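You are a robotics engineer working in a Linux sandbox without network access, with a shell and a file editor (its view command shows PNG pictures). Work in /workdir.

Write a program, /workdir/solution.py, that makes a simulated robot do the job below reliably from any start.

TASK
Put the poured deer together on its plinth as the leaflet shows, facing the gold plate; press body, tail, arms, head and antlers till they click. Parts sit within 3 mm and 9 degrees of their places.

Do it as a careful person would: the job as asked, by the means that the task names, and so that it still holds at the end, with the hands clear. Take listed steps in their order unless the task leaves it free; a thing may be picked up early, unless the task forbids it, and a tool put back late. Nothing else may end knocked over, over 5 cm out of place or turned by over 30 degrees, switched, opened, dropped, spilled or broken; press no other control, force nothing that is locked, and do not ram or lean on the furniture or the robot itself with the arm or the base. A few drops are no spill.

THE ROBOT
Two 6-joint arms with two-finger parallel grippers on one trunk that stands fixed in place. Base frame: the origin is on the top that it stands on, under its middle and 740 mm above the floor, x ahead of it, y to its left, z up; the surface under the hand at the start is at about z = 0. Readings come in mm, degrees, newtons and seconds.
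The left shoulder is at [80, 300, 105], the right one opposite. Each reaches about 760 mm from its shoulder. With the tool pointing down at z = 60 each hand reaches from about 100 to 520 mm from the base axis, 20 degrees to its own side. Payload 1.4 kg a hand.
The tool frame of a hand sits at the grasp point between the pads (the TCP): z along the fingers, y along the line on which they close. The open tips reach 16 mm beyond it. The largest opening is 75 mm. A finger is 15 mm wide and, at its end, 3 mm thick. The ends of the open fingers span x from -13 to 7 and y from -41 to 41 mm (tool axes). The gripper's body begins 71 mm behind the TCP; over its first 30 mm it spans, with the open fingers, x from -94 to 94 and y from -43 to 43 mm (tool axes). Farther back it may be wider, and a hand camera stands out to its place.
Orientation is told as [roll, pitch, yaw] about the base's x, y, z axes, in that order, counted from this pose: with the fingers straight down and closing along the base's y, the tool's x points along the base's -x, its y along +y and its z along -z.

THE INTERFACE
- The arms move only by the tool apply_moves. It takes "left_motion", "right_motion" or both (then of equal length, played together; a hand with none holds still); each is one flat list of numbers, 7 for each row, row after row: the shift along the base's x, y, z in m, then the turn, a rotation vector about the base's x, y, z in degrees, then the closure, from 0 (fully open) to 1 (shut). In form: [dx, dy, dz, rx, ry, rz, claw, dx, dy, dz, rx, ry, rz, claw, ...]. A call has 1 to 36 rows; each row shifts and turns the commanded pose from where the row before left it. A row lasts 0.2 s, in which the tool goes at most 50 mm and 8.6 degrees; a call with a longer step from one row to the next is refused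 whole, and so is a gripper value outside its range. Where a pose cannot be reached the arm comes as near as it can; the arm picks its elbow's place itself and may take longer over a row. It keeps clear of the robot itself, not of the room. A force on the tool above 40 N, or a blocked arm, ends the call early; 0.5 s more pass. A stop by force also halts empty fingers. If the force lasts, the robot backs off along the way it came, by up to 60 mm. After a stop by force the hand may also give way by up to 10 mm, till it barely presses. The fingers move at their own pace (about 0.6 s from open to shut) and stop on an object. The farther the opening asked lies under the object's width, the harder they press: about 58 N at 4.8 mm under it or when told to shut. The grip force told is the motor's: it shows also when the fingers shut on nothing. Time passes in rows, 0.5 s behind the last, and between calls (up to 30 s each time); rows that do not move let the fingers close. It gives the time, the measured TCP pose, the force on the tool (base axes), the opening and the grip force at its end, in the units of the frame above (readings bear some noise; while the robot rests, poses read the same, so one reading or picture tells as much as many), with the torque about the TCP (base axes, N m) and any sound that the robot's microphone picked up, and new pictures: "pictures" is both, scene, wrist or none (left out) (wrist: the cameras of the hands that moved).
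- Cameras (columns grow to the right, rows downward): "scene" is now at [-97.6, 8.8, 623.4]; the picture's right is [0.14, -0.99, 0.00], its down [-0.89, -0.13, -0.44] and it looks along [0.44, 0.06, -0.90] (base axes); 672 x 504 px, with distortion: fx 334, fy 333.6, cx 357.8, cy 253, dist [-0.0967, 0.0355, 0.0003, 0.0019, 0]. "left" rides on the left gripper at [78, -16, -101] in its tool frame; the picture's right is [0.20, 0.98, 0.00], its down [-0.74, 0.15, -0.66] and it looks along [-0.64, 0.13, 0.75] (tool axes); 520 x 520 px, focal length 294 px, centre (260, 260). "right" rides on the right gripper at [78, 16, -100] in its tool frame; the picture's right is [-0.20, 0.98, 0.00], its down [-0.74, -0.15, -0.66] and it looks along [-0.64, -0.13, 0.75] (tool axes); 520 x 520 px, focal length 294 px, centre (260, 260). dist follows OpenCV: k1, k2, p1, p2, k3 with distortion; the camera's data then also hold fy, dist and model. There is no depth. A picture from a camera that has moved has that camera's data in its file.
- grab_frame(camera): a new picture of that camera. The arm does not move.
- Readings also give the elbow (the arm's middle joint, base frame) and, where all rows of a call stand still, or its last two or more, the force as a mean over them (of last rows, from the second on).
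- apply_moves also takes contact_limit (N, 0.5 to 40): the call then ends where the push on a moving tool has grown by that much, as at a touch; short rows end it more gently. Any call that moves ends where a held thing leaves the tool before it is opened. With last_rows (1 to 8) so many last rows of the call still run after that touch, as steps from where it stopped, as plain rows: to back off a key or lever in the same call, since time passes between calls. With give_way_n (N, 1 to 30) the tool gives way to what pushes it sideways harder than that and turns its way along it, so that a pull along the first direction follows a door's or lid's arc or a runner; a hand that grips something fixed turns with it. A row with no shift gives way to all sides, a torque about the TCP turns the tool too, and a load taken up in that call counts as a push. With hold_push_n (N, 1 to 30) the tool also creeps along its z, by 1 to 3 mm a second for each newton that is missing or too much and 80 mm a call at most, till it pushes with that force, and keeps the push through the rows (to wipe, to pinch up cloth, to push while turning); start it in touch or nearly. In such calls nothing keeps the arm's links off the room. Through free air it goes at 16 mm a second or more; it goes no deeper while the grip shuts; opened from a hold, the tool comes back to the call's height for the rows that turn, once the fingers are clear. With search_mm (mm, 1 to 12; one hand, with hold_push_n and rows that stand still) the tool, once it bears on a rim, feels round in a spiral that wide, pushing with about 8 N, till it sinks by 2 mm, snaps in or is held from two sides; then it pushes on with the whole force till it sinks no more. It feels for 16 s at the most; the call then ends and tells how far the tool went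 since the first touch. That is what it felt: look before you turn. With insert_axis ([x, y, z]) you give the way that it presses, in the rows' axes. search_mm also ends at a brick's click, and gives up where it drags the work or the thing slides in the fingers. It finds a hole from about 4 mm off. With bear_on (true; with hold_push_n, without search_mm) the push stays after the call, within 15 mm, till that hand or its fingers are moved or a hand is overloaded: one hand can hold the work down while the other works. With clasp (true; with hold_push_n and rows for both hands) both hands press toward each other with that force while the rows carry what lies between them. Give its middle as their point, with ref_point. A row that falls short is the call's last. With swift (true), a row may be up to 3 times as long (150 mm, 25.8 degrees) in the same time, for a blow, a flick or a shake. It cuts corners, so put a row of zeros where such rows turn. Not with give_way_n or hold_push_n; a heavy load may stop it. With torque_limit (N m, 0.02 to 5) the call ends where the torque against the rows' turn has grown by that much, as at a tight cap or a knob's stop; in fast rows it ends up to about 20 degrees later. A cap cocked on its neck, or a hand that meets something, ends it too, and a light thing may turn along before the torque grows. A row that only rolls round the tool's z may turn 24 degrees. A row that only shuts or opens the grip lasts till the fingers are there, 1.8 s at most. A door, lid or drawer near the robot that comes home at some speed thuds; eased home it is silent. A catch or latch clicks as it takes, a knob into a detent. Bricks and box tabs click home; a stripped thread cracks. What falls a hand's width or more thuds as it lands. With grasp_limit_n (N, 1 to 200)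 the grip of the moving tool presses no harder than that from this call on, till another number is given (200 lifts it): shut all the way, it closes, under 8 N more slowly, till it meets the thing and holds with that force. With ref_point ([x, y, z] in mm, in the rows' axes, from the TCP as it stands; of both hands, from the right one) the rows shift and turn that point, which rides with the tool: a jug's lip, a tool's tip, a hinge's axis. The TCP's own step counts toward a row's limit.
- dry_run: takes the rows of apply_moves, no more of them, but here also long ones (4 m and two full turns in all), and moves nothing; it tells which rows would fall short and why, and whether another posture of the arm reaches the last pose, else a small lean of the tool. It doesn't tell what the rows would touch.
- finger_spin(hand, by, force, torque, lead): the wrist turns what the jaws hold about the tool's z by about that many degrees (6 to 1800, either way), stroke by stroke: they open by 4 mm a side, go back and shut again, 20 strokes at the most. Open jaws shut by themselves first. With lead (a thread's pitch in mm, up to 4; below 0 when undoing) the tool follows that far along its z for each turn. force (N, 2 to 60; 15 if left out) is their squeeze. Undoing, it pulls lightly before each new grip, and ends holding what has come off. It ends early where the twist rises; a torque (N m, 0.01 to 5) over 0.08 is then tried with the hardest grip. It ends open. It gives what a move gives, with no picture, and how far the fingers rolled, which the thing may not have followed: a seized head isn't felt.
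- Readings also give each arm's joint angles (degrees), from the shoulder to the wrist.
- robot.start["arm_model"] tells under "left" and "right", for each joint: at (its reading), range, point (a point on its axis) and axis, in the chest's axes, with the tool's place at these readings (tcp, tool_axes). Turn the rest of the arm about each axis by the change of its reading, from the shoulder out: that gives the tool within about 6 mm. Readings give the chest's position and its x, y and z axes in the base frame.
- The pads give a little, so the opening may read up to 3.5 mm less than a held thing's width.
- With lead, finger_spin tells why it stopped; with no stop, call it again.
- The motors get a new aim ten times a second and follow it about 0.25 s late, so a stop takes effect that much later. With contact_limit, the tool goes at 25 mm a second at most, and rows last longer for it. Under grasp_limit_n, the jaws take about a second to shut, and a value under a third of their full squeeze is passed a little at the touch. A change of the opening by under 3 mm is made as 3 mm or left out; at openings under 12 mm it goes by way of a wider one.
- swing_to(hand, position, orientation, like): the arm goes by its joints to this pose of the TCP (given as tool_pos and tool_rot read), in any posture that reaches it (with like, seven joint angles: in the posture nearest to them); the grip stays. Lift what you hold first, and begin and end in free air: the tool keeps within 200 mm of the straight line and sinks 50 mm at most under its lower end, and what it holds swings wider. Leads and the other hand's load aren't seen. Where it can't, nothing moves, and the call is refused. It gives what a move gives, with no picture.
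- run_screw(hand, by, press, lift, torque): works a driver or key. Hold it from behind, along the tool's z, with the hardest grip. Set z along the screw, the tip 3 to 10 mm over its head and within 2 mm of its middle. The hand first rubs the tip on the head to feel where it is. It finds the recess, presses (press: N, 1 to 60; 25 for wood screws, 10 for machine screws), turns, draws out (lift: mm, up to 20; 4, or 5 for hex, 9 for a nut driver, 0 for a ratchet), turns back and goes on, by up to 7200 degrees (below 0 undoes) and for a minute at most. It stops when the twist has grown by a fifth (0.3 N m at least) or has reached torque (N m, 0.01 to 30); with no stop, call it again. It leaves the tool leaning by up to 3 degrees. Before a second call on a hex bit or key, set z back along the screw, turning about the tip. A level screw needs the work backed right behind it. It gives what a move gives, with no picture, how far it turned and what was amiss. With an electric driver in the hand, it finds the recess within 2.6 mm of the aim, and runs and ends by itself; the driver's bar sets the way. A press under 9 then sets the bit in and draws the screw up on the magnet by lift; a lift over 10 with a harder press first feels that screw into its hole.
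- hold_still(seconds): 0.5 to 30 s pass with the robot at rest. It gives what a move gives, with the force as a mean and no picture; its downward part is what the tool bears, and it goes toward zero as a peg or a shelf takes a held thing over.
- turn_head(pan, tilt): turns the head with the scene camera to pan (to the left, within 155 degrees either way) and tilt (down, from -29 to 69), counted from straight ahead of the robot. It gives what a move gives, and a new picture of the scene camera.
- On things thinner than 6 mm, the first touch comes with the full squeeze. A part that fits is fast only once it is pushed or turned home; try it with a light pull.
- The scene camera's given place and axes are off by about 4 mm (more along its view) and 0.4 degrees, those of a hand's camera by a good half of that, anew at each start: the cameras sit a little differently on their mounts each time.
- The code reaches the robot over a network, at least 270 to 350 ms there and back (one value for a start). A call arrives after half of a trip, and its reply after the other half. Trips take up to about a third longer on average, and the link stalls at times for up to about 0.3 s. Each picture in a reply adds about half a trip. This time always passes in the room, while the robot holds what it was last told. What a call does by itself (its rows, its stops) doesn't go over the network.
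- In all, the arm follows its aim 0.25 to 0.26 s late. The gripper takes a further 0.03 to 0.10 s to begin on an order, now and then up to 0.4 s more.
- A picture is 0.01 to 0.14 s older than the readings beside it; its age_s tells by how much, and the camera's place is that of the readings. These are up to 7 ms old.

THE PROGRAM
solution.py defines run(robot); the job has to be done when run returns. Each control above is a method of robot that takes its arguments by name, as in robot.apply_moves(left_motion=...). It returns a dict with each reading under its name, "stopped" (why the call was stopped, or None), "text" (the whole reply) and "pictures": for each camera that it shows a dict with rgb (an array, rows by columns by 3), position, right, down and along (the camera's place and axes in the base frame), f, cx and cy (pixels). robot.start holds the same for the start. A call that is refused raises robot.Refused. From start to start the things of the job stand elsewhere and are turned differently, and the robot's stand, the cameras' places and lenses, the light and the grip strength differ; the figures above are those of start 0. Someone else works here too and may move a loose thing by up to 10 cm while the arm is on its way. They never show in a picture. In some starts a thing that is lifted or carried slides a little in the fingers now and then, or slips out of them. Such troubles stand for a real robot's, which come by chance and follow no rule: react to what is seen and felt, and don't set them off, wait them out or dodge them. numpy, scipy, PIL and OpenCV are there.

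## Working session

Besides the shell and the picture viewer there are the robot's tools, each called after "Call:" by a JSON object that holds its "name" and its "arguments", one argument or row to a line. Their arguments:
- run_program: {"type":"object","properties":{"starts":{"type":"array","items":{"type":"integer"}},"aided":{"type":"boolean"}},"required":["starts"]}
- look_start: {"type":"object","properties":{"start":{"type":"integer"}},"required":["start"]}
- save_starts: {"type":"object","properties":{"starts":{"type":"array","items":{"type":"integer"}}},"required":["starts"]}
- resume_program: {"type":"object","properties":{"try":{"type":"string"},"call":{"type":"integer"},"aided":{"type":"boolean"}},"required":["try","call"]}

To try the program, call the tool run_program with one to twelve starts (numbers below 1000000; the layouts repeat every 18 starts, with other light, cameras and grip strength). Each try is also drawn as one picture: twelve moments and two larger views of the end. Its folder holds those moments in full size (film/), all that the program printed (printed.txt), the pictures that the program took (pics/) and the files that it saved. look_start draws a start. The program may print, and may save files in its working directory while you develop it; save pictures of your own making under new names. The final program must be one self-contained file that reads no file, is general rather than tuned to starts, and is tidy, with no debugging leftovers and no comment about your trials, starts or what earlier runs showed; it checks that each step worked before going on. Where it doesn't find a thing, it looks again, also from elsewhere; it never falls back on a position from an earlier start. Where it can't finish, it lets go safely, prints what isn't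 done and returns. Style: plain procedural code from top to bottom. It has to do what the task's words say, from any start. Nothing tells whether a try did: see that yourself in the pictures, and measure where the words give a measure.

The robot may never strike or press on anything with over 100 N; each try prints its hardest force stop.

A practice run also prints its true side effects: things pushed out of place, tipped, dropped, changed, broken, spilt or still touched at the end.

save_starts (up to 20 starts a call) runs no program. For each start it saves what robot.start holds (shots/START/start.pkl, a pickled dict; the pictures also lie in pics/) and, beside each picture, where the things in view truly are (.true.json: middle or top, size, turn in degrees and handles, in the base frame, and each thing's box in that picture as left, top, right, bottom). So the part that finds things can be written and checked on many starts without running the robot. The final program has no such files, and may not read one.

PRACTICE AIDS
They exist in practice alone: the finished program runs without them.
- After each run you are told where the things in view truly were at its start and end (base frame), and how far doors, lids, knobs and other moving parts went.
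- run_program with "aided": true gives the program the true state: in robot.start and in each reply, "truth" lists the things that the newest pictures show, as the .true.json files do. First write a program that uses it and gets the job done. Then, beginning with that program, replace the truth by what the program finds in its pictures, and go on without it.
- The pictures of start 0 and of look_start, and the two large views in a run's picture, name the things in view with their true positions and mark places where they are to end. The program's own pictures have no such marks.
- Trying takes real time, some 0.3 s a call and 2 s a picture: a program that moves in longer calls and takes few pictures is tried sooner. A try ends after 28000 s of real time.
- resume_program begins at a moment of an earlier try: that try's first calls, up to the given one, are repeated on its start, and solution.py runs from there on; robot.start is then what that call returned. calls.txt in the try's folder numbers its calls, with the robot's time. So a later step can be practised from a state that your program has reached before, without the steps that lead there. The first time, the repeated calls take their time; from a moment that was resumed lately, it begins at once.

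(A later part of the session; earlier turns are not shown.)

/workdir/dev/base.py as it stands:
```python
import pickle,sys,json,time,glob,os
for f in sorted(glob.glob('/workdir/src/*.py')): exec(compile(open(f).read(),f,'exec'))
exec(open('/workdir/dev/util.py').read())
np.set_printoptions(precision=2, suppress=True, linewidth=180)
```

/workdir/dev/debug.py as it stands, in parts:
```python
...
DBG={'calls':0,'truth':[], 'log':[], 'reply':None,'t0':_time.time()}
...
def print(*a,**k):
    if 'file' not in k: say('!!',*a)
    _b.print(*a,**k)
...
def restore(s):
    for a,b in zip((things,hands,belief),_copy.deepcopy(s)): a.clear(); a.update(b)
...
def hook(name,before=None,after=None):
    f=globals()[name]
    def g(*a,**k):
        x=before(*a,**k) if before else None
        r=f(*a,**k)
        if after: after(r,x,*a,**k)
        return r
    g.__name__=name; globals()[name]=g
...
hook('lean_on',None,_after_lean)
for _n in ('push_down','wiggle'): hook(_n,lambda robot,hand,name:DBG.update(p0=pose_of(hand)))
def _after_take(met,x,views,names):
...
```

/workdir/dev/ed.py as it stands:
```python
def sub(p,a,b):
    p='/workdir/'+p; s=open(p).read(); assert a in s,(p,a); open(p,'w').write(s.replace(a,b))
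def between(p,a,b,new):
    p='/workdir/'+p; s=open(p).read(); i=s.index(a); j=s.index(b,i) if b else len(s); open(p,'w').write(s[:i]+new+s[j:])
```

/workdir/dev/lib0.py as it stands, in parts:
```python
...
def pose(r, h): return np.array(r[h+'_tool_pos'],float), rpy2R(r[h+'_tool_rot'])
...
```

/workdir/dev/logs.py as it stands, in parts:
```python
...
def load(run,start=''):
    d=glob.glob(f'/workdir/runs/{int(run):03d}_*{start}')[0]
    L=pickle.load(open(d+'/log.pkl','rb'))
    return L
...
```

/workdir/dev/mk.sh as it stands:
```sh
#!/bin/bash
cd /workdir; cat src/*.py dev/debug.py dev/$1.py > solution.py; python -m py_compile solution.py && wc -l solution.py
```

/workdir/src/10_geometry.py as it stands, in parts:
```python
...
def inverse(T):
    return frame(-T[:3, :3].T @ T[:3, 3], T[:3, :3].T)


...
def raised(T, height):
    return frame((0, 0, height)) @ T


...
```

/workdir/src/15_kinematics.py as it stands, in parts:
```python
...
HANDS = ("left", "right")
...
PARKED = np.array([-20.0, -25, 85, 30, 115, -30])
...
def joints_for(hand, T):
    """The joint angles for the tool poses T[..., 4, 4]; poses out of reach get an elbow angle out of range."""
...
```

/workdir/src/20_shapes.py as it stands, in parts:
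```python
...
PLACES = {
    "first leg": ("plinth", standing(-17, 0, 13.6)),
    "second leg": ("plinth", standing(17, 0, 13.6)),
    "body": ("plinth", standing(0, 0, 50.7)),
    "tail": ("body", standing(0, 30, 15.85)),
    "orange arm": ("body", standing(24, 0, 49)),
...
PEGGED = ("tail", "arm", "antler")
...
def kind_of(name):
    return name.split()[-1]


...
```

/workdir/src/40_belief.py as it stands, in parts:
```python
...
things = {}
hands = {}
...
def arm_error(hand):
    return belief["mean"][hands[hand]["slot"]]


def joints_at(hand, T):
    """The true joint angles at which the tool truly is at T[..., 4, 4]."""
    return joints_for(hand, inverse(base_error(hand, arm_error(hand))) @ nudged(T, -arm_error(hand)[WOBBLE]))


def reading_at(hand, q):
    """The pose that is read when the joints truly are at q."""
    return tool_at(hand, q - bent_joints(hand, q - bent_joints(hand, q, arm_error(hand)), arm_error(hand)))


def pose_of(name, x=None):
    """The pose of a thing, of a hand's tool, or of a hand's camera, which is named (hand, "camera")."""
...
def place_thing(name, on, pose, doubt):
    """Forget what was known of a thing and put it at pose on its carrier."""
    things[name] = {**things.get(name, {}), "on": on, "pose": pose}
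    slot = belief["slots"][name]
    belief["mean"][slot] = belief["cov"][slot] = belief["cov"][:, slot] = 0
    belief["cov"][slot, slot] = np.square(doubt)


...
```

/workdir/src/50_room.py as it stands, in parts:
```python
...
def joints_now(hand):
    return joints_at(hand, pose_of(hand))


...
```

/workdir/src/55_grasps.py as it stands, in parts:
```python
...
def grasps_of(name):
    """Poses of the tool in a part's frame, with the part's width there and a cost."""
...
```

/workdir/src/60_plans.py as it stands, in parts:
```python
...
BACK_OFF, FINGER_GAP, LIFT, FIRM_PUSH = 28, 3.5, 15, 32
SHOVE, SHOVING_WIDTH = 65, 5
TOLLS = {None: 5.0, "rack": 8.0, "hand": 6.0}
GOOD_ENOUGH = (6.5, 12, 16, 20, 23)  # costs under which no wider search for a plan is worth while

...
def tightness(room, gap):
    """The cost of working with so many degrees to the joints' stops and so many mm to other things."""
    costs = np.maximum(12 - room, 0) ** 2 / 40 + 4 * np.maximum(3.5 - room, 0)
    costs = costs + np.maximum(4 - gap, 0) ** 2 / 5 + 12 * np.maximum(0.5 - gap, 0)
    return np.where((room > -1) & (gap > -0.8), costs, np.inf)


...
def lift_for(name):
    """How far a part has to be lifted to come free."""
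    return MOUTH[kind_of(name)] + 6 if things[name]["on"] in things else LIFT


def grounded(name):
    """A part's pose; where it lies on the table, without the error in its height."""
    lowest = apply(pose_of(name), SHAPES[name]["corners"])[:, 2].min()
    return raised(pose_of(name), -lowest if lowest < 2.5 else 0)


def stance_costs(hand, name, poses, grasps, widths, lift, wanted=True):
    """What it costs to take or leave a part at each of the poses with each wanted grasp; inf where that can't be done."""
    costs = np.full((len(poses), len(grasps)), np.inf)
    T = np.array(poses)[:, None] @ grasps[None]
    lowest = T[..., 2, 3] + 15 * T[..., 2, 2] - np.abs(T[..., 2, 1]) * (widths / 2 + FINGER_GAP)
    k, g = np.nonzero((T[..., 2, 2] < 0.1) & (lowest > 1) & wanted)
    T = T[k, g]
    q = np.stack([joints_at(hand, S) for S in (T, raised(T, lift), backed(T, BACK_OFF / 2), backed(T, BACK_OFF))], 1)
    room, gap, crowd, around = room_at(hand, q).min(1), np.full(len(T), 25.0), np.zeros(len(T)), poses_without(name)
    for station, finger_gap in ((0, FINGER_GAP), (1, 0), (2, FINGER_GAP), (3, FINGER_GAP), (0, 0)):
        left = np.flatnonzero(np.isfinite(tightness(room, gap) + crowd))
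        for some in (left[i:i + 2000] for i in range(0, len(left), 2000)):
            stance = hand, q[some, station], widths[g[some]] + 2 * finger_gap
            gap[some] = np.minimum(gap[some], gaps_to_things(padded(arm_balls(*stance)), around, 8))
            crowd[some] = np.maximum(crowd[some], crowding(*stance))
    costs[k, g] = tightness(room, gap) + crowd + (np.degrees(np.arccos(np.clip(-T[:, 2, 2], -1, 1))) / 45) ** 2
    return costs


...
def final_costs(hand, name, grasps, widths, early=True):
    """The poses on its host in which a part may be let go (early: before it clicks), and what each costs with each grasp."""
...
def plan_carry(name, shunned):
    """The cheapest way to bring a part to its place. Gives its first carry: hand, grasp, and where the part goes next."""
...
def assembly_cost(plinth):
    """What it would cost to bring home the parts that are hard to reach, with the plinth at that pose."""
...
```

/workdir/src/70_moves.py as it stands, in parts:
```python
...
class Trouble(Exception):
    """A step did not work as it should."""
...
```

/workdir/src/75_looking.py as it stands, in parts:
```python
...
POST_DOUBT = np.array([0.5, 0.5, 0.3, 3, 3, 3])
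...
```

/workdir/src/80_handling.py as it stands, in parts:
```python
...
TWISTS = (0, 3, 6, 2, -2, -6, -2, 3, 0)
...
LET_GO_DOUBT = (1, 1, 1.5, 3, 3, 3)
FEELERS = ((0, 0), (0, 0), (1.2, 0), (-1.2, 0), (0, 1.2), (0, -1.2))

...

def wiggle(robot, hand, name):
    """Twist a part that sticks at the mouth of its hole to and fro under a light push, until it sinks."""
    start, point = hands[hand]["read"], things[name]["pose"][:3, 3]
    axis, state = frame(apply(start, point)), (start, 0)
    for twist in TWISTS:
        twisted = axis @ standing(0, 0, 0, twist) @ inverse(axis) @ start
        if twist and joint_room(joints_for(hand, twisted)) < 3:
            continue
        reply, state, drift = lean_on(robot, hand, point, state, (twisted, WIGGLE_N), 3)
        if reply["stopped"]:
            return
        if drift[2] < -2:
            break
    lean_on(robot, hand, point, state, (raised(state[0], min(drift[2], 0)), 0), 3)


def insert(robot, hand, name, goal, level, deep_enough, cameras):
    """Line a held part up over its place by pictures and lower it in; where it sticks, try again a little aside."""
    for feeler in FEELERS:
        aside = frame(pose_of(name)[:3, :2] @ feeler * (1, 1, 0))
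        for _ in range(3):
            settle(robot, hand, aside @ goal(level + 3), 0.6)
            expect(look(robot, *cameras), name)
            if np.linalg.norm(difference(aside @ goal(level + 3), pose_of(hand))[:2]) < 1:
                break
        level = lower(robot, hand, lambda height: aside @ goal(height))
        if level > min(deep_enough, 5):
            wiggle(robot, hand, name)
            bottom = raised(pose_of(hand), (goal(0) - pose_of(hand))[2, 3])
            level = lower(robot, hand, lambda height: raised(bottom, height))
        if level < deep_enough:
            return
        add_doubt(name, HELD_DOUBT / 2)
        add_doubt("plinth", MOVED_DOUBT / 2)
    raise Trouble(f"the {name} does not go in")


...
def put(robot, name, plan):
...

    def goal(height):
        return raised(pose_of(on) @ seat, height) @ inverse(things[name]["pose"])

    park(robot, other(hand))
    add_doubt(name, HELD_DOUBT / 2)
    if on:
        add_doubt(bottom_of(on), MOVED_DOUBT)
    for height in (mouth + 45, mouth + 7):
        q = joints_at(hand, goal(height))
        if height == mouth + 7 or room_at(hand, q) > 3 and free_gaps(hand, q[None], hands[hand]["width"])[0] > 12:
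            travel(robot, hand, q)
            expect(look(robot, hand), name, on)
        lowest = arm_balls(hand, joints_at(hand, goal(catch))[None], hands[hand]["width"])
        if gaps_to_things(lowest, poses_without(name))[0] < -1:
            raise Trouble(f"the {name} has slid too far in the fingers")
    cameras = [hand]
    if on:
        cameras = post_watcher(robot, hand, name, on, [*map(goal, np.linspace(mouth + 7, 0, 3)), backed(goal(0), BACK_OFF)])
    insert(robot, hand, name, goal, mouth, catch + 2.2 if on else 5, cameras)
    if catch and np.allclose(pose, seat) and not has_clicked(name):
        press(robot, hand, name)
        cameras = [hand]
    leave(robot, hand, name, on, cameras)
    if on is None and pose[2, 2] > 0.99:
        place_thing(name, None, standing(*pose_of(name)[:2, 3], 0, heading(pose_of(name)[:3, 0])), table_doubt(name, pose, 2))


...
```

View /workdir/view/a.png

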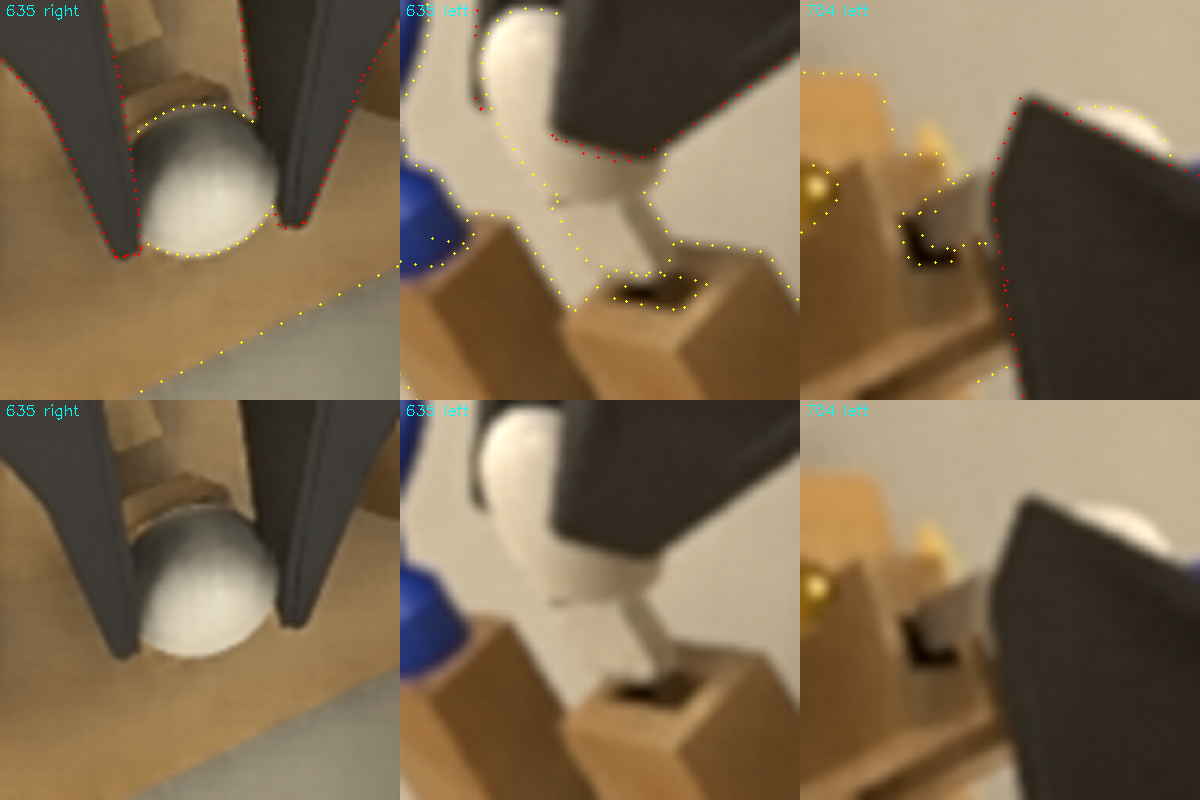

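```bash
cd /workdir; awk -F'[][]' '$2>=635 && $2<=730' runs/046_start283/out.txt | grep -E "lean|down" | cut -c1-130 | head -34; cat > dev/t52.py <<'E'
import numpy as np,glob,re,os,collections
out=[]
for d in sorted(glob.glob('runs/03[3-9]_*')+glob.glob('runs/04[5-9]_*')):
    if not os.path.exists(d+'/out.txt'): continue
    L=open(d+'/out.txt').read().split('\n'); name=None
    for i,l in enumerate(L):
        m=re.search(r'\] plan (.*) (left|right) to (\w+) ',l)
        if m: name=m[1].split()[-1]+'>'+m[3]
        if '] down [' in l and 'lean 6' in L[i+1]:
            lv=float(re.search(r'down \[(.*?)\]',l)[1].split()[2]); j=i+1; dr=[]
            while 'lean 6' in L[j]:
                dr.append(float(re.search(r'drift \[(.*?)\]',L[j])[1].split()[2])); j+=1
            while j<len(L) and '] down [' not in L[j]: j+=1
            if j<len(L): out.append((name,d[5:],lv,dr,float(re.search(r'down \[(.*?)\]',L[j])[1].split()[2])))
for x in sorted(out):
    if x[1]!='046_start283' and not x[0].startswith(('leg','collar')): print(*x)
E
python dev/t52.py | cut -c1-130
```

```text
[636] down [ 0.5 -1.6  8.1 -0.4 -0.4  0.1] F [0.3, 0.1, 0.1]
[637]   lean 6 F [0.6, 1.2, 5.0] w 15.5 drift [-0.9  1.4 -2.6] moved [-0.7  1.9 -2.8  0.9  0.7  0. ]
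[638]   lean 0 F [0.2, 0.0, -1.2] w 15.5 drift [-0.4  1.6  1.8] moved [-0.4  1.5 -0.8  0.4 -0.2  0. ]
[639] down [ 0.8 -0.5  7.3 -0.4 -0.4 -0.2] F [0.1, 1.2, -0.8]
[645] down [ 0.5 -0.8  7.6  0.3 -0.8 -0.2] F [0.2, -0.2, 0.9]
[646]   lean 6 F [0.6, 0.7, 5.0] w 15.5 drift [-1.   1.8 -2.1] moved [-0.8  2.3 -2.2  0.7  1.2  0.4]
[647]   lean 0 F [-1.4, 0.8, 0.5] w 15.5 drift [0.3 0.  1.9] moved [ 0.4 -0.1 -0.1  0.1  0.6  0. ]
[648] down [ 0.4  0.1  7.6 -0.4 -0.7 -0.1] F [0.1, -0.2, -1.0]
[653] down [ 0.9 -1.9  8.1 -0.4 -1.  -0.2] F [-0.1, 1.8, -1.1]
[654]   lean 6 F [1.9, -1.1, 3.3] w 15.5 drift [-1.8  2.5 -2.4] moved [-1.6  2.8 -2.4  1.1  1.   0.2]
[655]   lean 0 F [0.7, 0.6, 1.4] w 15.5 drift [-0.8  1.7  1.8] moved [-0.8  1.4 -0.5  0.6  0.4  0.2]
[656] down [ 0.1 -1.2  8.  -0.3 -0.1 -0.1] F [-0.7, 0.8, -0.7]
[664] down [ 0.6  0.4  8.1  0.  -0.6 -0.1] F [-0.3, 0.2, 0.6]
[665]   lean 6 F [0.5, 0.3, 3.7] w 15.5 drift [-0.9  0.9 -3. ] moved [-0.7  1.4 -3.2  0.9  0.9  0.1]
[666]   lean 0 F [-0.7, 0.7, 0.6] w 15.5 drift [0.1 0.5 1.9] moved [ 0.1  0.5 -1.1  0.2 -0.  -0.2]
[667] down [ 0.1 -0.5  7.3 -0.1 -0.3 -0. ] F [-0.4, 0.5, 0.0]
[670] down [ 1.6 -0.7  7.8 -0.1 -0.4  0.1] F [0.8, 0.9, -0.8]
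[671]   lean 6 F [2.3, 0.7, 4.1] w 15.5 drift [-1.9  2.3 -2.5] moved [-1.7  2.5 -2.7  1.4  1.   0.2]
[672]   lean 0 F [1.5, 0.0, 1.2] w 15.5 drift [-1.2  1.1  1.8] moved [-1.1  0.9 -0.6  0.5  0.3 -0.2]
[673] down [ 0.4 -0.7  7.6 -0.2  0.1  0.1] F [1.4, 0.6, 0.1]
[682] down [-0.9 -0.5  8.3 -0.3  0.   0.2] F [-0.6, -1.0, 1.1]
[683]   lean 6 F [0.8, -0.4, 4.4] w 15.5 drift [-0.8  0.8 -3.3] moved [-0.7  1.3 -3.6  0.9  0.6  0.2]
[684]   lean 0 F [-0.3, 0.3, 2.4] w 15.5 drift [0.8 0.4 2.3] moved [ 0.8  0.4 -1.2  0.  -0.4 -0.1]
[685] down [ 0.9 -0.6  7.5 -0.3 -0.5 -0.2] F [0.6, 2.0, 0.2]
[705] down [ 0.4 -0.9  8.2 -0.1 -0.1  0.3] F [-0.1, -0.2, -0.6]
[706]   lean 6 F [1.3, -1.0, 2.6] w 15.5 drift [-0.5  1.2 -3.6] moved [-0.3  1.5 -3.8  1.1  0.9 -0. ]
[707]   lean 0 F [-0.3, -0.3, -0.4] w 15.5 drift [0.8 0.6 2.3] moved [ 0.8  0.6 -1.3  0.2 -0.  -0.2]
[708] down [ 0.1 -1.1  7.  -0.4 -0.5 -0.1] F [-0.3, 0.3, 0.1]
[718] down [ 0.2 -0.3  8.2 -0.4 -0.7  0.3] F [-0.7, -0.2, 0.5]
[719]   lean 6 F [0.1, 0.6, 5.3] w 15.4 drift [-1.   1.9 -3.3] moved [-0.7  2.3 -3.5  0.8  1.1  0.1]
[720]   lean 0 F [-1.3, 0.9, 0.7] w 15.4 drift [0.9 0.4 2.7] moved [ 0.9  0.3 -0.6  0.4  0.1 -0.2]
[721] down [ 0.3 -0.8  7.9 -0.2 -0.6 -0.1] F [-0.3, -0.2, -0.6]
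[727] down [ 0.6 -1.1  7.3 -0.4 -1.1 -0.1] F [-1.2, -0.7, -0.1]
[728]   lean 6 F [0.4, 0.6, 6.1] w 15.4 drift [-1.5  2.1 -2.4] moved [-1.3  2.4 -2.6  0.9  1.2  0.1]
antler>head 033_start125 7.7 [-8.1] -0.8
antler>head 034_start127 8.1 [-3.8] 1.9
antler>head 034_start128 6.8 [-4.4] 1.4
antler>head 034_start129 6.8 [0.6, -4.1] 1.9
antler>head 034_start148 8.8 [-7.0] 1.7
antler>head 036_start181 5.5 [-2.6] 1.4
antler>head 036_start200 7.1 [-5.0] 2.6
antler>head 037_start208 5.3 [-3.0] 2.1
antler>head 037_start214 7.1 [-2.1] 6.5
antler>head 037_start218 6.9 [-3.5] 1.6
antler>head 038_start223 8.0 [-5.4] 1.6
antler>head 039_start235 6.0 [-3.0] 1.7
antler>head 039_start236 6.8 [-4.7] 1.9
antler>head 039_start244 4.9 [-2.2] 2.4
antler>head 039_start258 7.8 [-5.4] 2.0
antler>head 045_start262 5.0 [0.0, -0.1, -0.4, -0.1, -0.1, -0.2, 0.2, 0.0] 3.9
antler>head 045_start262 11.1 [-5.2] 5.3
antler>head 045_start266 11.8 [-2.1] 11.4
antler>head 046_start271 4.9 [-3.7] 1.4
antler>head 046_start271 6.8 [-4.7] 1.7
antler>head 046_start272 7.2 [-1.3, -6.2] 1.8
antler>rack 036_start197 2.8 [-3.0] 1.2
arm>body 036_start182 8.1 [-2.5] 4.5
arm>body 036_start191 5.4 [-0.7, -2.3] 2.7
arm>body 037_start213 7.9 [-5.5] 3.4
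arm>body 037_start213 9.5 [-6.5] 2.9
arm>body 037_start218 6.0 [-3.4] 1.9
arm>body 038_start225 5.5 [-2.4] 2.6
arm>body 038_start227 8.5 [1.2, 1.6, -4.1] 2.0
arm>body 038_start231 8.9 [-5.6] 2.0
arm>body 039_start235 8.3 [-4.5] 1.9
arm>body 045_start260 6.4 [-4.6] 2.8
arm>body 045_start263 7.5 [-4.5] 4.6
arm>body 045_start265 10.2 [-7.9] 3.2
arm>body 046_start269 6.8 [-4.3] 1.7
arm>body 046_start269 8.9 [-3.5] 1.9
arm>body 046_start272 7.1 [-3.8] 2.0
body>plinth 034_start154 10.9 [-7.9] 2.0
body>plinth 036_start188 12.9 [-1.7, -2.0] 15.9
body>plinth 037_start212 12.3 [-8.7] 1.7
body>plinth 038_start227 6.3 [-3.1] 2.4
head>body 033_start124 7.8 [-0.4, -1.2, -1.3, -1.2, -1.4, -1.5, -1.5, -2.1] 6.0
head>body 033_start125 8.2 [-0.7, -1.0, -1.0, -1.2, -1.3, -1.1, -1.4, -1.7, -1.6] 6.2
head>body 033_start130 8.1 [-0.1, -0.5, -0.4, -0.6, -1.0, -1.0, -0.8, -1.2, -1.4] 6.6
head>body 034_start126 8.4 [-0.0, -0.3, -0.4, -0.5, -0.7, -0.7, -0.7, -0.9, -1.1] 6.9
head>body 034_start127 7.5 [-0.8, -1.3, -1.5, -1.5, -1.9, -1.6, -1.9, -2.1] 5.5
head>body 034_start128 7.8 [0.3, 0.1, 0.1, -0.4, -0.1, -0.7, -0.7, -0.6, -1.0] 5.9
head>body 034_start129 7.8 [-0.6, -1.0, -1.0, -1.1, -1.4, -1.2, -1.4, -1.6, -1.6] 6.0
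head>body 034_start148 8.8 [-1.0, -1.0, -1.2, -1.4, -1.6, -1.8, -1.9, -1.9, -2.0] 6.9
head>body 034_start154 8.6 [-1.3, -1.6, -1.7, -1.9, -2.2] 6.5
head>body 036_start181 8.9 [-0.7, -0.9, -1.0, -1.3, -1.4, -1.3, -1.3, -1.5, -2.0] 6.9
head>body 036_start182 9.3 [-0.6, -0.9, -0.9, -0.9, -1.1, -1.1, -1.1, -1.2, -1.2] 7.9
head>body 036_start183 7.8 [-0.6, -0.9, -0.9, -0.9, -1.0, -1.0, -0.9, -1.0, -1.3] 6.4
head>body 036_start187 7.2 [-0.9, -1.0, -1.0, -1.3, -1.4, -1.4, -1.4, -1.6, -1.6] 5.8
head>body 036_start188 8.2 [-0.6, -0.3, -0.3, -0.8, -1.1, -1.1, -1.2, -1.3, -1.5] 6.7
head>body 036_start189 8.0 [-0.2, -0.5, -0.4, -0.6, -0.7, -1.0, -1.0, -1.3, -1.4] 6.5
head>body 036_start190 8.2 [-0.5, -0.7, -0.8, -0.7, -0.9, -1.0, -1.1, -1.2, -1.2] 7.1
head>body 036_start191 8.5 [-0.4, -0.8, -0.9, -0.8, -0.9, -0.8, -1.1, -1.4, -1.4] 6.7
head>body 036_start193 8.2 [-0.5, -1.0, -1.0, -1.2, -1.5, -1.6, -1.6, -1.7, -1.8] 6.3
head>body 036_start197 8.0 [-1.0, -1.2, -1.1, -1.4, -1.2, -1.4, -1.6, -1.7, -1.6] 6.4
head>body 036_start200 8.7 [-0.6, -0.7, -0.8, -0.8, -1.1, -1.1, -1.1, -1.2, -1.2] 7.5
head>body 037_start201 8.2 [-0.6, -1.0, -1.1, -1.1, -1.4, -1.2, -1.4, -1.5, -1.6] 6.8
head>body 037_start202 8.7 [-0.9, -1.5, -1.6, -1.8, -2.0, -2.1] 6.9
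head>body 037_start204 8.5 [-1.0, -1.3, -1.3, -1.5, -1.6, -1.8, -1.8, -2.0] 6.5
head>body 037_start208 8.4 [-0.5, -1.1, -1.0, -1.1, -1.3, -1.2, -1.4, -1.6, -1.5] 6.9
head>body 037_start210 8.3 [-0.1, -0.4, -1.1, -0.8, -1.1, -1.6] 6.3
head>body 037_start212 8.7 [0.1, -0.3, -0.5, -0.4, -0.6, -0.7, -0.8, -1.1, -1.2] 7.5
head>body 037_start213 8.0 [-0.0, -0.2, -0.1, -0.5, -0.5, -0.8, -0.8, -1.1, -1.2] 6.6
head>body 037_start214 7.8 [-0.2, -0.9, -1.1, -0.9, -0.9, -0.6, -0.9, -1.7, -1.6] 6.2
head>body 037_start216 7.6 [-0.1, -0.4, -0.4, -0.8, -0.9, -1.2, -1.1, -1.0, -1.2] 6.4
head>body 037_start218 8.2 [-0.6, -1.0, -1.2, -1.3, -1.5, -1.5, -1.6, -1.6, -1.6] 6.8
head>body 037_start220 8.8 [-0.7, -1.1, -1.1, -1.3, -1.6, -1.6, -1.9, -2.0] 6.8
head>body 038_start203 7.9 [-0.4, -0.8, -0.5, -1.0, -1.4, -1.8, -1.9, -1.9, -1.9] 6.5
head>body 038_start221 8.6 [-0.6, -0.8, -0.8, -1.3, -1.7, -1.9, -2.0, -1.8, -2.0] 6.7
head>body 038_start222 8.4 [-0.5, -0.8, -1.0, -1.4, -1.2, -1.4, -1.1, -1.3, -1.7] 6.4
head>body 038_start223 7.9 [-0.8, -1.0, -1.1, -1.3, -1.4, -1.3, -1.3, -1.5, -1.5] 6.7
head>body 038_start224 8.8 [-1.5, -1.8, -1.7, -1.8, -1.8, -2.1] 7.2
head>body 038_start225 8.5 [-1.0, -1.1, -1.1, -1.2, -1.7, -1.7, -1.8, -1.8, -2.0] 6.5
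head>body 038_start227 8.1 [-0.5, -0.9, -1.0, -1.2, -1.2, -1.0, -1.2, -1.6, -1.6] 6.3
head>body 038_start229 8.0 [-0.4, -0.9, -0.9, -0.9, -1.4, -1.3, -1.7, -1.7, -1.8] 6.3
head>body 038_start231 8.3 [0.1, -0.2, 0.0, -0.4, -0.9, -0.9, -0.9, -0.9, -0.9] 6.9
head>body 038_start232 8.2 [-1.2, -1.5, -1.7, -1.6, -1.7, -1.5, -2.0, -2.3] 6.1
head>body 038_start233 7.6 [-0.4, -0.5, -0.8, -1.0, -1.2, -1.3, -1.2, -1.4, -1.4] 6.3
head>body 038_start239 8.3 [-0.8, -1.0, -0.9, -1.3, -1.6, -1.4, -1.4, -1.6] 6.6
head>body 039_start234 8.0 [-0.3, -0.4, -0.3, -0.6, -0.9, -0.7, -0.8, -1.4, -1.3] 6.4
head>body 039_start235 8.6 [-0.4, -1.0, -1.1, -1.2, -1.5, -1.5, -1.6, -2.0, -1.8] 6.4
head>body 039_start236 7.7 [-0.2, -0.3, -0.3, -0.4, -0.5, -0.5, -0.6, -0.7, -1.3] 6.4
head>body 039_start237 7.8 [0.0, -0.3, -0.3, -0.3, -0.7, -0.6, -0.6, -0.7, -0.8] 6.4
head>body 039_start238 8.3 [-0.8, -1.1, -1.1, -1.4, -1.8, -1.8, -1.8, -2.0] 6.5
head>body 039_start239 8.3 [-1.2, -1.3, -1.0, -1.3, -1.8, -2.0] 7.3
head>body 039_start244 8.3 [-0.7, -0.8, -0.9, -1.1, -1.4, -1.7, -1.6, -1.6, -1.9] 6.4
head>body 039_start248 8.5 [-0.4, -0.9, -0.5, -0.8, -1.0, -0.9, -1.0, -1.3, -1.3] 7.0
head>body 039_start258 8.0 [-0.7, -1.0, -1.0, -1.0, -1.5, -1.6, -1.7, -1.8, -2.0] 6.2
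head>body 039_start259 7.9 [-0.6, -0.8, -0.8, -0.8, -0.9, -0.9, -1.0, -1.2, -1.3] 6.9
head>body 045_start1023 8.7 [-0.7, -0.8, -0.8, -0.9, -1.4, -1.5, -1.6, -1.4, -1.4] 7.0
head>body 045_start1049 7.6 [-1.0, -0.9, -1.0, -1.5, -2.0] 6.4
head>body 045_start246 7.9 [0.2, -0.5, -0.9, -1.1, -1.1, -1.2] 6.3
head>body 045_start257 7.9 [-0.6, -1.3, -0.7, -1.4, -2.0] 6.3
head>body 045_start260 8.5 [-1.0, -1.4, -1.3, -1.5, -1.8, -1.7, -1.8, -2.1] 7.0
head>body 045_start262 7.9 [-0.1, -0.9, -0.9, -1.0, -1.0, -1.1, -1.2, -1.4, -1.4] 6.5
head>body 045_start263 7.8 [-0.2, -0.4, -0.7, -0.8, -0.7, -0.5, -0.6, -1.0, -1.0] 6.3
head>body 045_start264 8.0 [-0.2, -0.7, -0.7, -1.1, -1.4, -1.6, -1.5, -1.8] 6.0
head>body 045_start265 9.1 [-1.3, -1.7, -1.7, -1.8, -1.9, -1.7, -2.2] 7.6
head>body 045_start266 8.1 [-0.1, -0.4, -0.6, -0.8, -0.9, -0.5, -0.7, -1.1, -0.9] 6.5
head>body 045_start267 8.4 [-0.8, -0.7, -0.5, -0.6, -1.1, -1.3, -1.4, -1.5, -1.5] 6.5
head>body 046_start261 8.4 [-0.7, -0.7, -0.9, -0.5, -1.7, -1.3, -1.4, -1.7, -1.7] 6.3
head>body 046_start268 9.3 [-0.9, -1.4, -1.7, -1.8, -2.1] 7.2
head>body 046_start269 8.5 [-0.4, -0.9, -0.8, -0.9, -1.0, -1.1, -1.2, -1.4, -1.8] 6.6
head>body 046_start270 8.5 [0.1, -0.2, -0.3, -0.2, -0.3, -0.5, -0.5, -0.9, -0.9] 7.2
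head>body 046_start271 8.8 [-0.8, -1.4, -1.4, -1.9, -2.2] 6.8
head>body 046_start272 8.8 [-1.1, -1.2, -1.2, -1.3, -1.5, -1.5, -1.6, -1.7, -1.7] 7.5
head>body 046_start273 8.0 [-0.9, -1.1, -1.1, -1.2, -1.4, -1.2, -1.4, -1.5, -1.5] 6.6
head>body 046_start274 8.7 [-1.0, -1.4, -1.2, -1.4, -1.7, -2.2] 6.6
head>body 046_start276 8.0 [-0.1, -1.0, -0.7, -1.1, -1.3, -1.4, -1.1, -1.4, -1.6] 6.0
head>body 046_start278 8.2 [-0.7, -1.1, -1.1, -1.2, -1.2, -1.3, -1.4, -1.4, -1.5] 7.3
head>body 046_start284 8.0 [0.0, -0.6, -0.8, -0.9, -1.2, -0.6, -0.8, -1.4, -1.2] 6.4
tail>body 033_start124 10.9 [-8.4] 1.9
tail>body 033_start136 7.4 [-3.3] 4.6
tail>body 034_start128 9.9 [-5.2] 4.7
tail>body 034_start148 7.4 [-4.3] 2.3
tail>body 034_start148 10.5 [-0.3, -0.5, -1.0, -0.5, 0.1, 0.7, 0.1, -0.4, 0.0] 9.4
tail>body 034_start154 7.4 [-5.3] 2.1
tail>body 036_start182 8.4 [-7.1] 2.3
tail>body 036_start188 6.1 [-0.9, -1.4, -1.4, -3.9] 2.1
tail>body 036_start197 7.5 [0.2, -4.8] 3.0
tail>body 037_start216 7.0 [0.1, 0.1, -0.1, -4.9] 2.0
tail>body 038_start223 7.6 [-5.8] 2.7
tail>body 038_start239 7.7 [-0.3, -1.0, -1.3, -5.2] 2.7
tail>body 039_start236 5.6 [0.2, -0.1, -1.8, -3.2] 1.9
tail>body 039_start239 7.1 [-1.2, -1.4, -1.7, -3.9] 3.0
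tail>body 045_start1049 9.9 [-6.6] 2.9
tail>body 045_start262 8.5 [-1.7, -3.9] 2.9
tail>body 045_start267 7.2 [-4.6] 2.7
tail>rack 034_start126 3.1 [-2.5] 0.2
tail>rack 037_start208 6.1 [-5.8] 0.1
```

```bash
cd /workdir; export OMP_NUM_THREADS=1 OPENBLAS_NUM_THREADS=1; python - <<'E'
exec(open('/workdir/dev/ed.py').read())
sub('src/80_handling.py','''def wiggle(robot, hand, name):
    """Twist a part that sticks at the mouth of its hole to and fro under a light push, until it sinks."""''','''def wiggle(robot, hand, name, zeal):
    """Twist a part that sticks at the mouth of its hole to and fro under a light push, until it sinks; with more zeal, farther."""''')
sub('src/80_handling.py','    for twist in TWISTS:\n','    for twist in np.multiply(TWISTS, zeal):\n')
sub('src/80_handling.py','        if drift[2] < -2:\n','        if drift[2] < -2 * zeal:\n')
sub('src/80_handling.py','    for feeler in FEELERS:\n','    for tried, feeler in enumerate(FEELERS):\n')
sub('src/80_handling.py','            wiggle(robot, hand, name)\n','            wiggle(robot, hand, name, 2.2 if tried > 1 and kind_of(name) in PEGGED else 1)\n')
sub('src/80_handling.py','FEELERS = ((0, 0), (0, 0), (1.2, 0)','FEELERS = ((0, 0), (0, 0), (0, 0), (1.2, 0)')
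sub('src/80_handling.py','''    if on is None and pose[2, 2] > 0.99:
''','''    if on == "rack":
        place_thing(name, on, pose, POST_DOUBT)
    elif on is None and pose[2, 2] > 0.99:
''')
sub('dev/debug.py',"hook(_n,lambda robot,hand,name:DBG.update(p0=pose_of(hand)))","hook(_n,lambda robot,hand,*a:DBG.update(p0=pose_of(hand)))")
E
python - <<'E'
exec(open('/workdir/dev/logs.py').read())
L=load(46,'start283')
e=[e for e in L if e['call']==164][-1]; restore(e['after'])
name='tail'; grasps,widths,dislike=grasps_of(name)
for hand in HANDS:
    st=stance_costs(hand,name,[grounded(name)],grasps,widths,lift_for(name))[0]+dislike
    poses,c=final_costs(hand,name,grasps,widths)
    q=joints_at(hand,pose_of('body')@PLACES[name][1]@grasps)
    tot=st+c.min(0)
    for i in np.argsort(tot)[:6]: print(hand,'total %.1f start %.1f'%(tot[i],st[i]),c[:,i].round(1),q[i].round(0))
    ok=np.isfinite(tot)&(q[:,2]>40)
    for i in np.argsort(np.where(ok,tot,np.inf))[:2]: print('  bent',hand,'total %.1f start %.1f'%(tot[i],st[i]),c[:,i].round(1),q[i].round(0))
    print(hand,'best final',(c.min(0)+dislike).min())
print(assembly_cost(pose_of('plinth')))
E
```

```text
left total inf start inf [inf inf] [  25.  107.   52. -158.   91. -150.]
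left total inf start inf [inf inf] [  25.  105.   55. -159.   91. -150.]
left total inf start inf [inf inf] [  18.   98.   81. -178.   90.   37.]
left total inf start inf [inf inf] [  18.   97.   82. -178.   90.   37.]
left total inf start inf [inf inf] [  28.  120.    7.  221.   97. -154.]
left total inf start inf [inf inf] [  28.  120.   10.  217.   97. -154.]
  bent left total inf start inf [inf inf] [  25.  107.   52. -158.   91. -150.]
  bent left total inf start inf [inf inf] [  25.  105.   55. -159.   91. -150.]
left best final 2.0515221296657793
right total 5.0 start 2.4 [2.6 2.9] [ 46.  50.  47.  62.  83. 101.]
right total 5.2 start 2.8 [2.5 2.9] [43. 49. 52. 57. 72. 99.]
right total 5.7 start 2.2 [ 3.5 10.4] [ 50.  53.  38.  70.  94. 104.]
right total inf start inf [inf inf] [  64.   82. -169.  327.  139.  134.]
right total inf start inf [inf inf] [  68.   91. -154.  317.  142.  -34.]
right total inf start inf [inf inf] [  68.   91. -151.  313.  142.  -35.]
  bent right total 5.0 start 2.4 [2.6 2.9] [ 46.  50.  47.  62.  83. 101.]
  bent right total 5.2 start 2.8 [2.5 2.9] [43. 49. 52. 57. 72. 99.]
right best final 4.054561966453546
13.649345363244045
```

```bash
cd /workdir; export OMP_NUM_THREADS=1 OPENBLAS_NUM_THREADS=1; python - <<'E'
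exec(open('/workdir/dev/logs.py').read())
L=load(46,'start283'); M={c:r for c,k,kw,r in pickle.load(open('runs/046_start283/moves.pkl','rb'))}
for c in (176,178,187,194):
    e=[e for e in L if e['call']==c][-1]; restore(e['after']); hand='right'
    goal=lambda h: raised(pose_of('body')@PLACES['tail'][1],h)@inverse(things['tail']['pose'])
    print(c,'goal0',joints_at(hand,goal(0)).round(0),'goal16',joints_at(hand,goal(16)).round(0),'now',joints_now(hand).round(0),'read',joints_for(hand,hands[hand]['read']).round(0),M[c]['right_joint angles'],'plinth',pose_of('plinth')[:3,3].round(0))
    print('   err',arm_error(hand).round(1))
for c in range(177,196):
    if 'right_joint angles' in M[c]: print(c,M[c]['right_tool_pos'],M[c]['right_joint angles'][3],M[c]['right_force'])
E
```

```text
176 goal0 [ 46.  52.  44.  65.  84. 100.] goal16 [ 46.  53.  37.  70.  84. 100.] now [12. 21. 95. 64. 69. 25.] read [13. 20. 95. 60. 68. 29.] [12.6, 19.8, 0.0, 94.5, 59.8, 68.4, 29.1] plinth [397. 184.   0.]
   err [ 6.3  4.6 -4.  -0.3 -1.1 -0.4 -0.5  0.5 -0.1  4.2 -0.1 -3.9  0.   0.1  0.2  1.3 -1.1 -0.5  2.4  0.1 -0.3  0.1  0.1 -0.2 -0.1  0.1  0.1 -0.1]
178 goal0 [46. 56. 36. 70. 82. 99.] goal16 [46. 59. 25. 77. 82. 99.] now [ 46.  54.  35.  71.  83. 100.] read [ 47.  53.  35.  67.  83. 104.] [46.8, 52.6, 0.0, 35.0, 66.6, 83.3, 103.9] plinth [399. 186.   0.]
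   err [ 6.4  4.5 -4.2 -0.3 -1.1 -0.4 -0.4  0.4 -0.1  4.3 -0.1 -3.9  0.   0.1  0.2  1.2 -1.1 -0.5  2.3  0.1 -0.3  0.1 -0.1 -0.1 -0.3  0.   0.  -0. ]
187 goal0 [46. 58. 31. 72. 82. 99.] goal16 [46. 65. 13. 83. 82. 99.] now [46. 59. 26. 76. 82. 99.] read [ 47.  58.  27.  71.  82. 103.] [46.5, 57.5, 0.0, 27.6, 70.5, 82.1, 102.7] plinth [399. 185.   0.]
   err [ 7.   2.9 -7.3 -0.3 -1.  -0.3 -0.3  0.4 -0.6  5.  -0.1 -3.9  0.1 -0.   0.2  1.  -1.1 -0.5  2.3  0.1 -0.3  0.1 -2.4 -2.  -0.6  0.1  0.   0.1]
194 goal0 [46. 58. 30. 73. 82. 99.] goal16 [46. 65. 13. 84. 82. 99.] now [46. 61. 22. 78. 82. 99.] read [ 46.  60.  23.  72.  82. 103.] [46.3, 59.6, 0.0, 23.3, 72.2, 82.2, 103.1] plinth [398. 185.   0.]
   err [ 7.8  2.3 -8.5 -0.3 -1.  -0.2 -0.2  0.4 -0.7  5.2 -0.1 -3.9  0.  -0.   0.3  1.  -1.1 -0.5  2.3  0.1 -0.3  0.1 -3.  -2.2 -0.4  0.   0.1  0.1]
177 [414.8, 167.6, 129.3] 34.9 [-2.6, -2.1, -1.0]
178 [414.8, 167.5, 129.7] 35.0 [-0.8, -0.8, -0.2]
179 [414.5, 168.0, 129.7] 34.9 [-0.6, -1.5, 0.1]
180 [415.6, 169.9, 119.4] 31.6 [-1.7, -2.0, -1.2]
181 [421.1, 174.4, 134.4] 24.9 [-2.1, -1.6, 0.7]
182 [413.0, 168.4, 115.2] 28.9 [1.6, 0.9, 3.2]
183 [415.2, 171.1, 119.1] 27.6 [-2.0, -1.8, 0.9]
184 [416.3, 169.4, 118.5] 28.4 [2.0, 2.2, 2.3]
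185 [415.5, 169.8, 118.7] 29.0 [-0.6, -0.3, -0.3]
186 [416.5, 170.9, 119.9] 27.2 [1.1, 0.2, 1.8]
187 [416.4, 170.7, 119.5] 27.6 [-0.8, -0.9, 0.1]
188 [418.6, 173.4, 124.3] 25.4 [0.9, 0.5, 2.7]
189 [423.3, 174.9, 128.8] 20.3 [-1.1, -3.5, 5.6]
190 [417.3, 170.7, 110.9] 24.5 [1.9, 3.3, 0.9]
191 [417.1, 169.4, 103.1] 20.6 [-3.5, -3.2, 1.2]
192 [422.4, 174.9, 130.8] 22.2 [-3.1, -1.9, -0.3]
193 [421.1, 171.9, 121.1] 23.4 [-7.8, -7.5, 1.6]
194 [421.1, 172.0, 121.2] 23.3 [-5.5, -7.2, 2.1]
195 [423.7, 170.1, 122.6] 28.0 [-3.0, -2.2, -0.7]
```

```bash
cd /workdir; export OMP_NUM_THREADS=1 OPENBLAS_NUM_THREADS=1; python - <<'E'
exec(open('/workdir/dev/ed.py').read())
sub('src/60_plans.py','''SHOVE, SHOVING_WIDTH = 65, 5
''','''SHOVE, SHOVING_WIDTH = 65, 5
ELBOW, AMPLE_BEND, LEAST_BEND = 2, 44, 30  # a nearly straight arm can't be steered finely
''')
sub('src/60_plans.py','''    costs[k, g] = tightness(room, gap) + crowd + (np.degrees(np.arccos(np.clip(-T[:, 2, 2], -1, 1))) / 45) ** 2
''','''    tilt, stretch = np.degrees(np.arccos(np.clip(-T[:, 2, 2], -1, 1))), np.maximum(AMPLE_BEND - q[:, 1, ELBOW], 0)
    costs[k, g] = tightness(room, gap) + crowd + (tilt / 45) ** 2 + stretch ** 2 / 20
''')
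sub('src/80_handling.py','''    for height in (mouth + 45, mouth + 7):
''','''    least_bend = min(joints_at(hand, goal(mouth))[ELBOW] - 5, LEAST_BEND)
    for height in (mouth + 45, mouth + 7):
''')
sub('src/80_handling.py','''            raise Trouble(f"the {name} has slid too far in the fingers")
''','''            raise Trouble(f"the {name} has slid too far in the fingers")
        if joints_at(hand, goal(mouth))[ELBOW] < least_bend:
            raise Trouble(f"the {hand} arm would have to stretch farther than planned")
''')
E
grep -n "ELBOW" src/*.py | head; python - <<'E'
exec(open('/workdir/dev/logs.py').read())
import time
L=load(46,'start283')
for c in (164,176,178,187):
    e=[e for e in L if e['call']==c][-1]; restore(e['after']); t=time.time()
    if c>176: hands['right']['read']=reading_at('right',np.array(PARKED,float))
    p=plan_carry('tail',[])
    print(c,p['hand'],p['to'],round(p['cost'],1),p['pose'][:3,3].round(0),round(time.time()-t))
E
awk -F'[][]' '$2>=250 && $2<=470' runs/046_start269/out.txt | grep -v -E "lean|~ stopped|again|bore|settled|above" | cut -c1-150 | sed -n 1,200p | grep -B6 -A1 "!!" | head -60
```

```text
src/60_plans.py:5:ELBOW, AMPLE_BEND, LEAST_BEND = 2, 44, 30  # a nearly straight arm can't be steered finely
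src/60_plans.py:57:    tilt, stretch = np.degrees(np.arccos(np.clip(-T[:, 2, 2], -1, 1))), np.maximum(AMPLE_BEND - q[:, 1, ELBOW], 0)
src/80_handling.py:246:    least_bend = min(joints_at(hand, goal(mouth))[ELBOW] - 5, LEAST_BEND)
src/80_handling.py:255:        if joints_at(hand, goal(mouth))[ELBOW] < least_bend:
164 right body 5.2 [ 0. 30. 16.] 1
176 right body 4.0 [ 0. 30. 16.] 0
178 right rack 13.4 [ 0.  0. 44.] 2
187 right rack 16.8 [ 0.  0. 44.] 5
[261] look lr file:100 left:91 coll:97 grar:95 goan:87 orar:88 blan:98 rack:89 body:89 plin:100
[263] look lr file:91 left:73 grar:97 coll:96 orar:79 goan:90 blan:96 rack:86 body:92 plin:100
[263] held orange arm 0.79 moved [-0.1  0.   0.  -0.2 -0.   0.1]
[264] grip orange arm [-0.3  0.1 -0.6 -0.1 -0.5  0.1] 19.9 18.0
[267] look lr file:89 right:76 grar:94 coll:96 orar:92 goan:90 blan:96 rack:87 body:86 plin:100
[267] plan orange arm left to body 3.6 pad [ 5. -0.  8.] tilt 61 49 0s
[269] !! orange arm: the orange arm has slipped out of the left hand
[277] look l sele:71 tail:100 left:94 plin:81 body:89 coll:99 file:85
--
[304] look lr right:76 blan:100 goan:98 orar:80 rack:94 body:94
[306] grip orange arm [ 0.4 -0.2 -0.3 -0.1  0.1 -0.2] 18.8 18.0
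[309] look lr left:92 goan:91 orar:85 blan:100 rack:87 body:87
[309] plan orange arm right to body 4.3 pad [ 21.   0. -10.] tilt 85 40 0s
[312] look r body:93 plin:98 orar:79 coll:98 tail:98
[312] held orange arm 0.79 moved [-0.2  0.  -0.  -1.   0.2  0.5]
[313] !! orange arm: the right arm does not reach that far
[321] look l sele:76 tail:100 left:96 plin:82 body:92 coll:98 file:83
--
[360] look l left:94 blan:99 grar:97 goan:95 orar:92 rack:87
[367] grip orange arm [-0.7 -0.1  0.7  0.2  0.   0.3] 20.0 17.2
[369] look l grar:92 orar:62
[369] look l grar:92 orar:80
[369] held orange arm 0.80 moved [-1.8  0.3  3.4 -2.8 -2.9 -2.8]
[371] down [-3.4  0.7 -3.7  0.1  0.5 -0.4] F [0.7, -0.7, 0.5]
[373] !! orange arm: the rack came up with the orange arm
[381] look l sele:76 tail:100 left:96 plin:88 body:89 coll:99 file:85
--
[389] look r coll:100 right:92 orar:96 blan:97 goan:97 grar:100 rack:98
[391] look r right:91 orar:94 goan:92 blan:98 rack:98
[395] look r sele:73 right:92 orar:96 goan:96 plin:97 body:80 rack:95
[399] grip orange arm [ 0.3  0.  -0.8 -0.3  0.1  0.1] 19.9 18.4
[401] look r sele:90 orar:95
[403] down [ 0.4  1.9 -2.3  0.5 -0.1  0.2] F [0.1, -0.6, -1.4]
[405] !! orange arm: the rack came up with the orange arm
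[412] look l left:91 body:94 plin:90 file:62 sele:60
```

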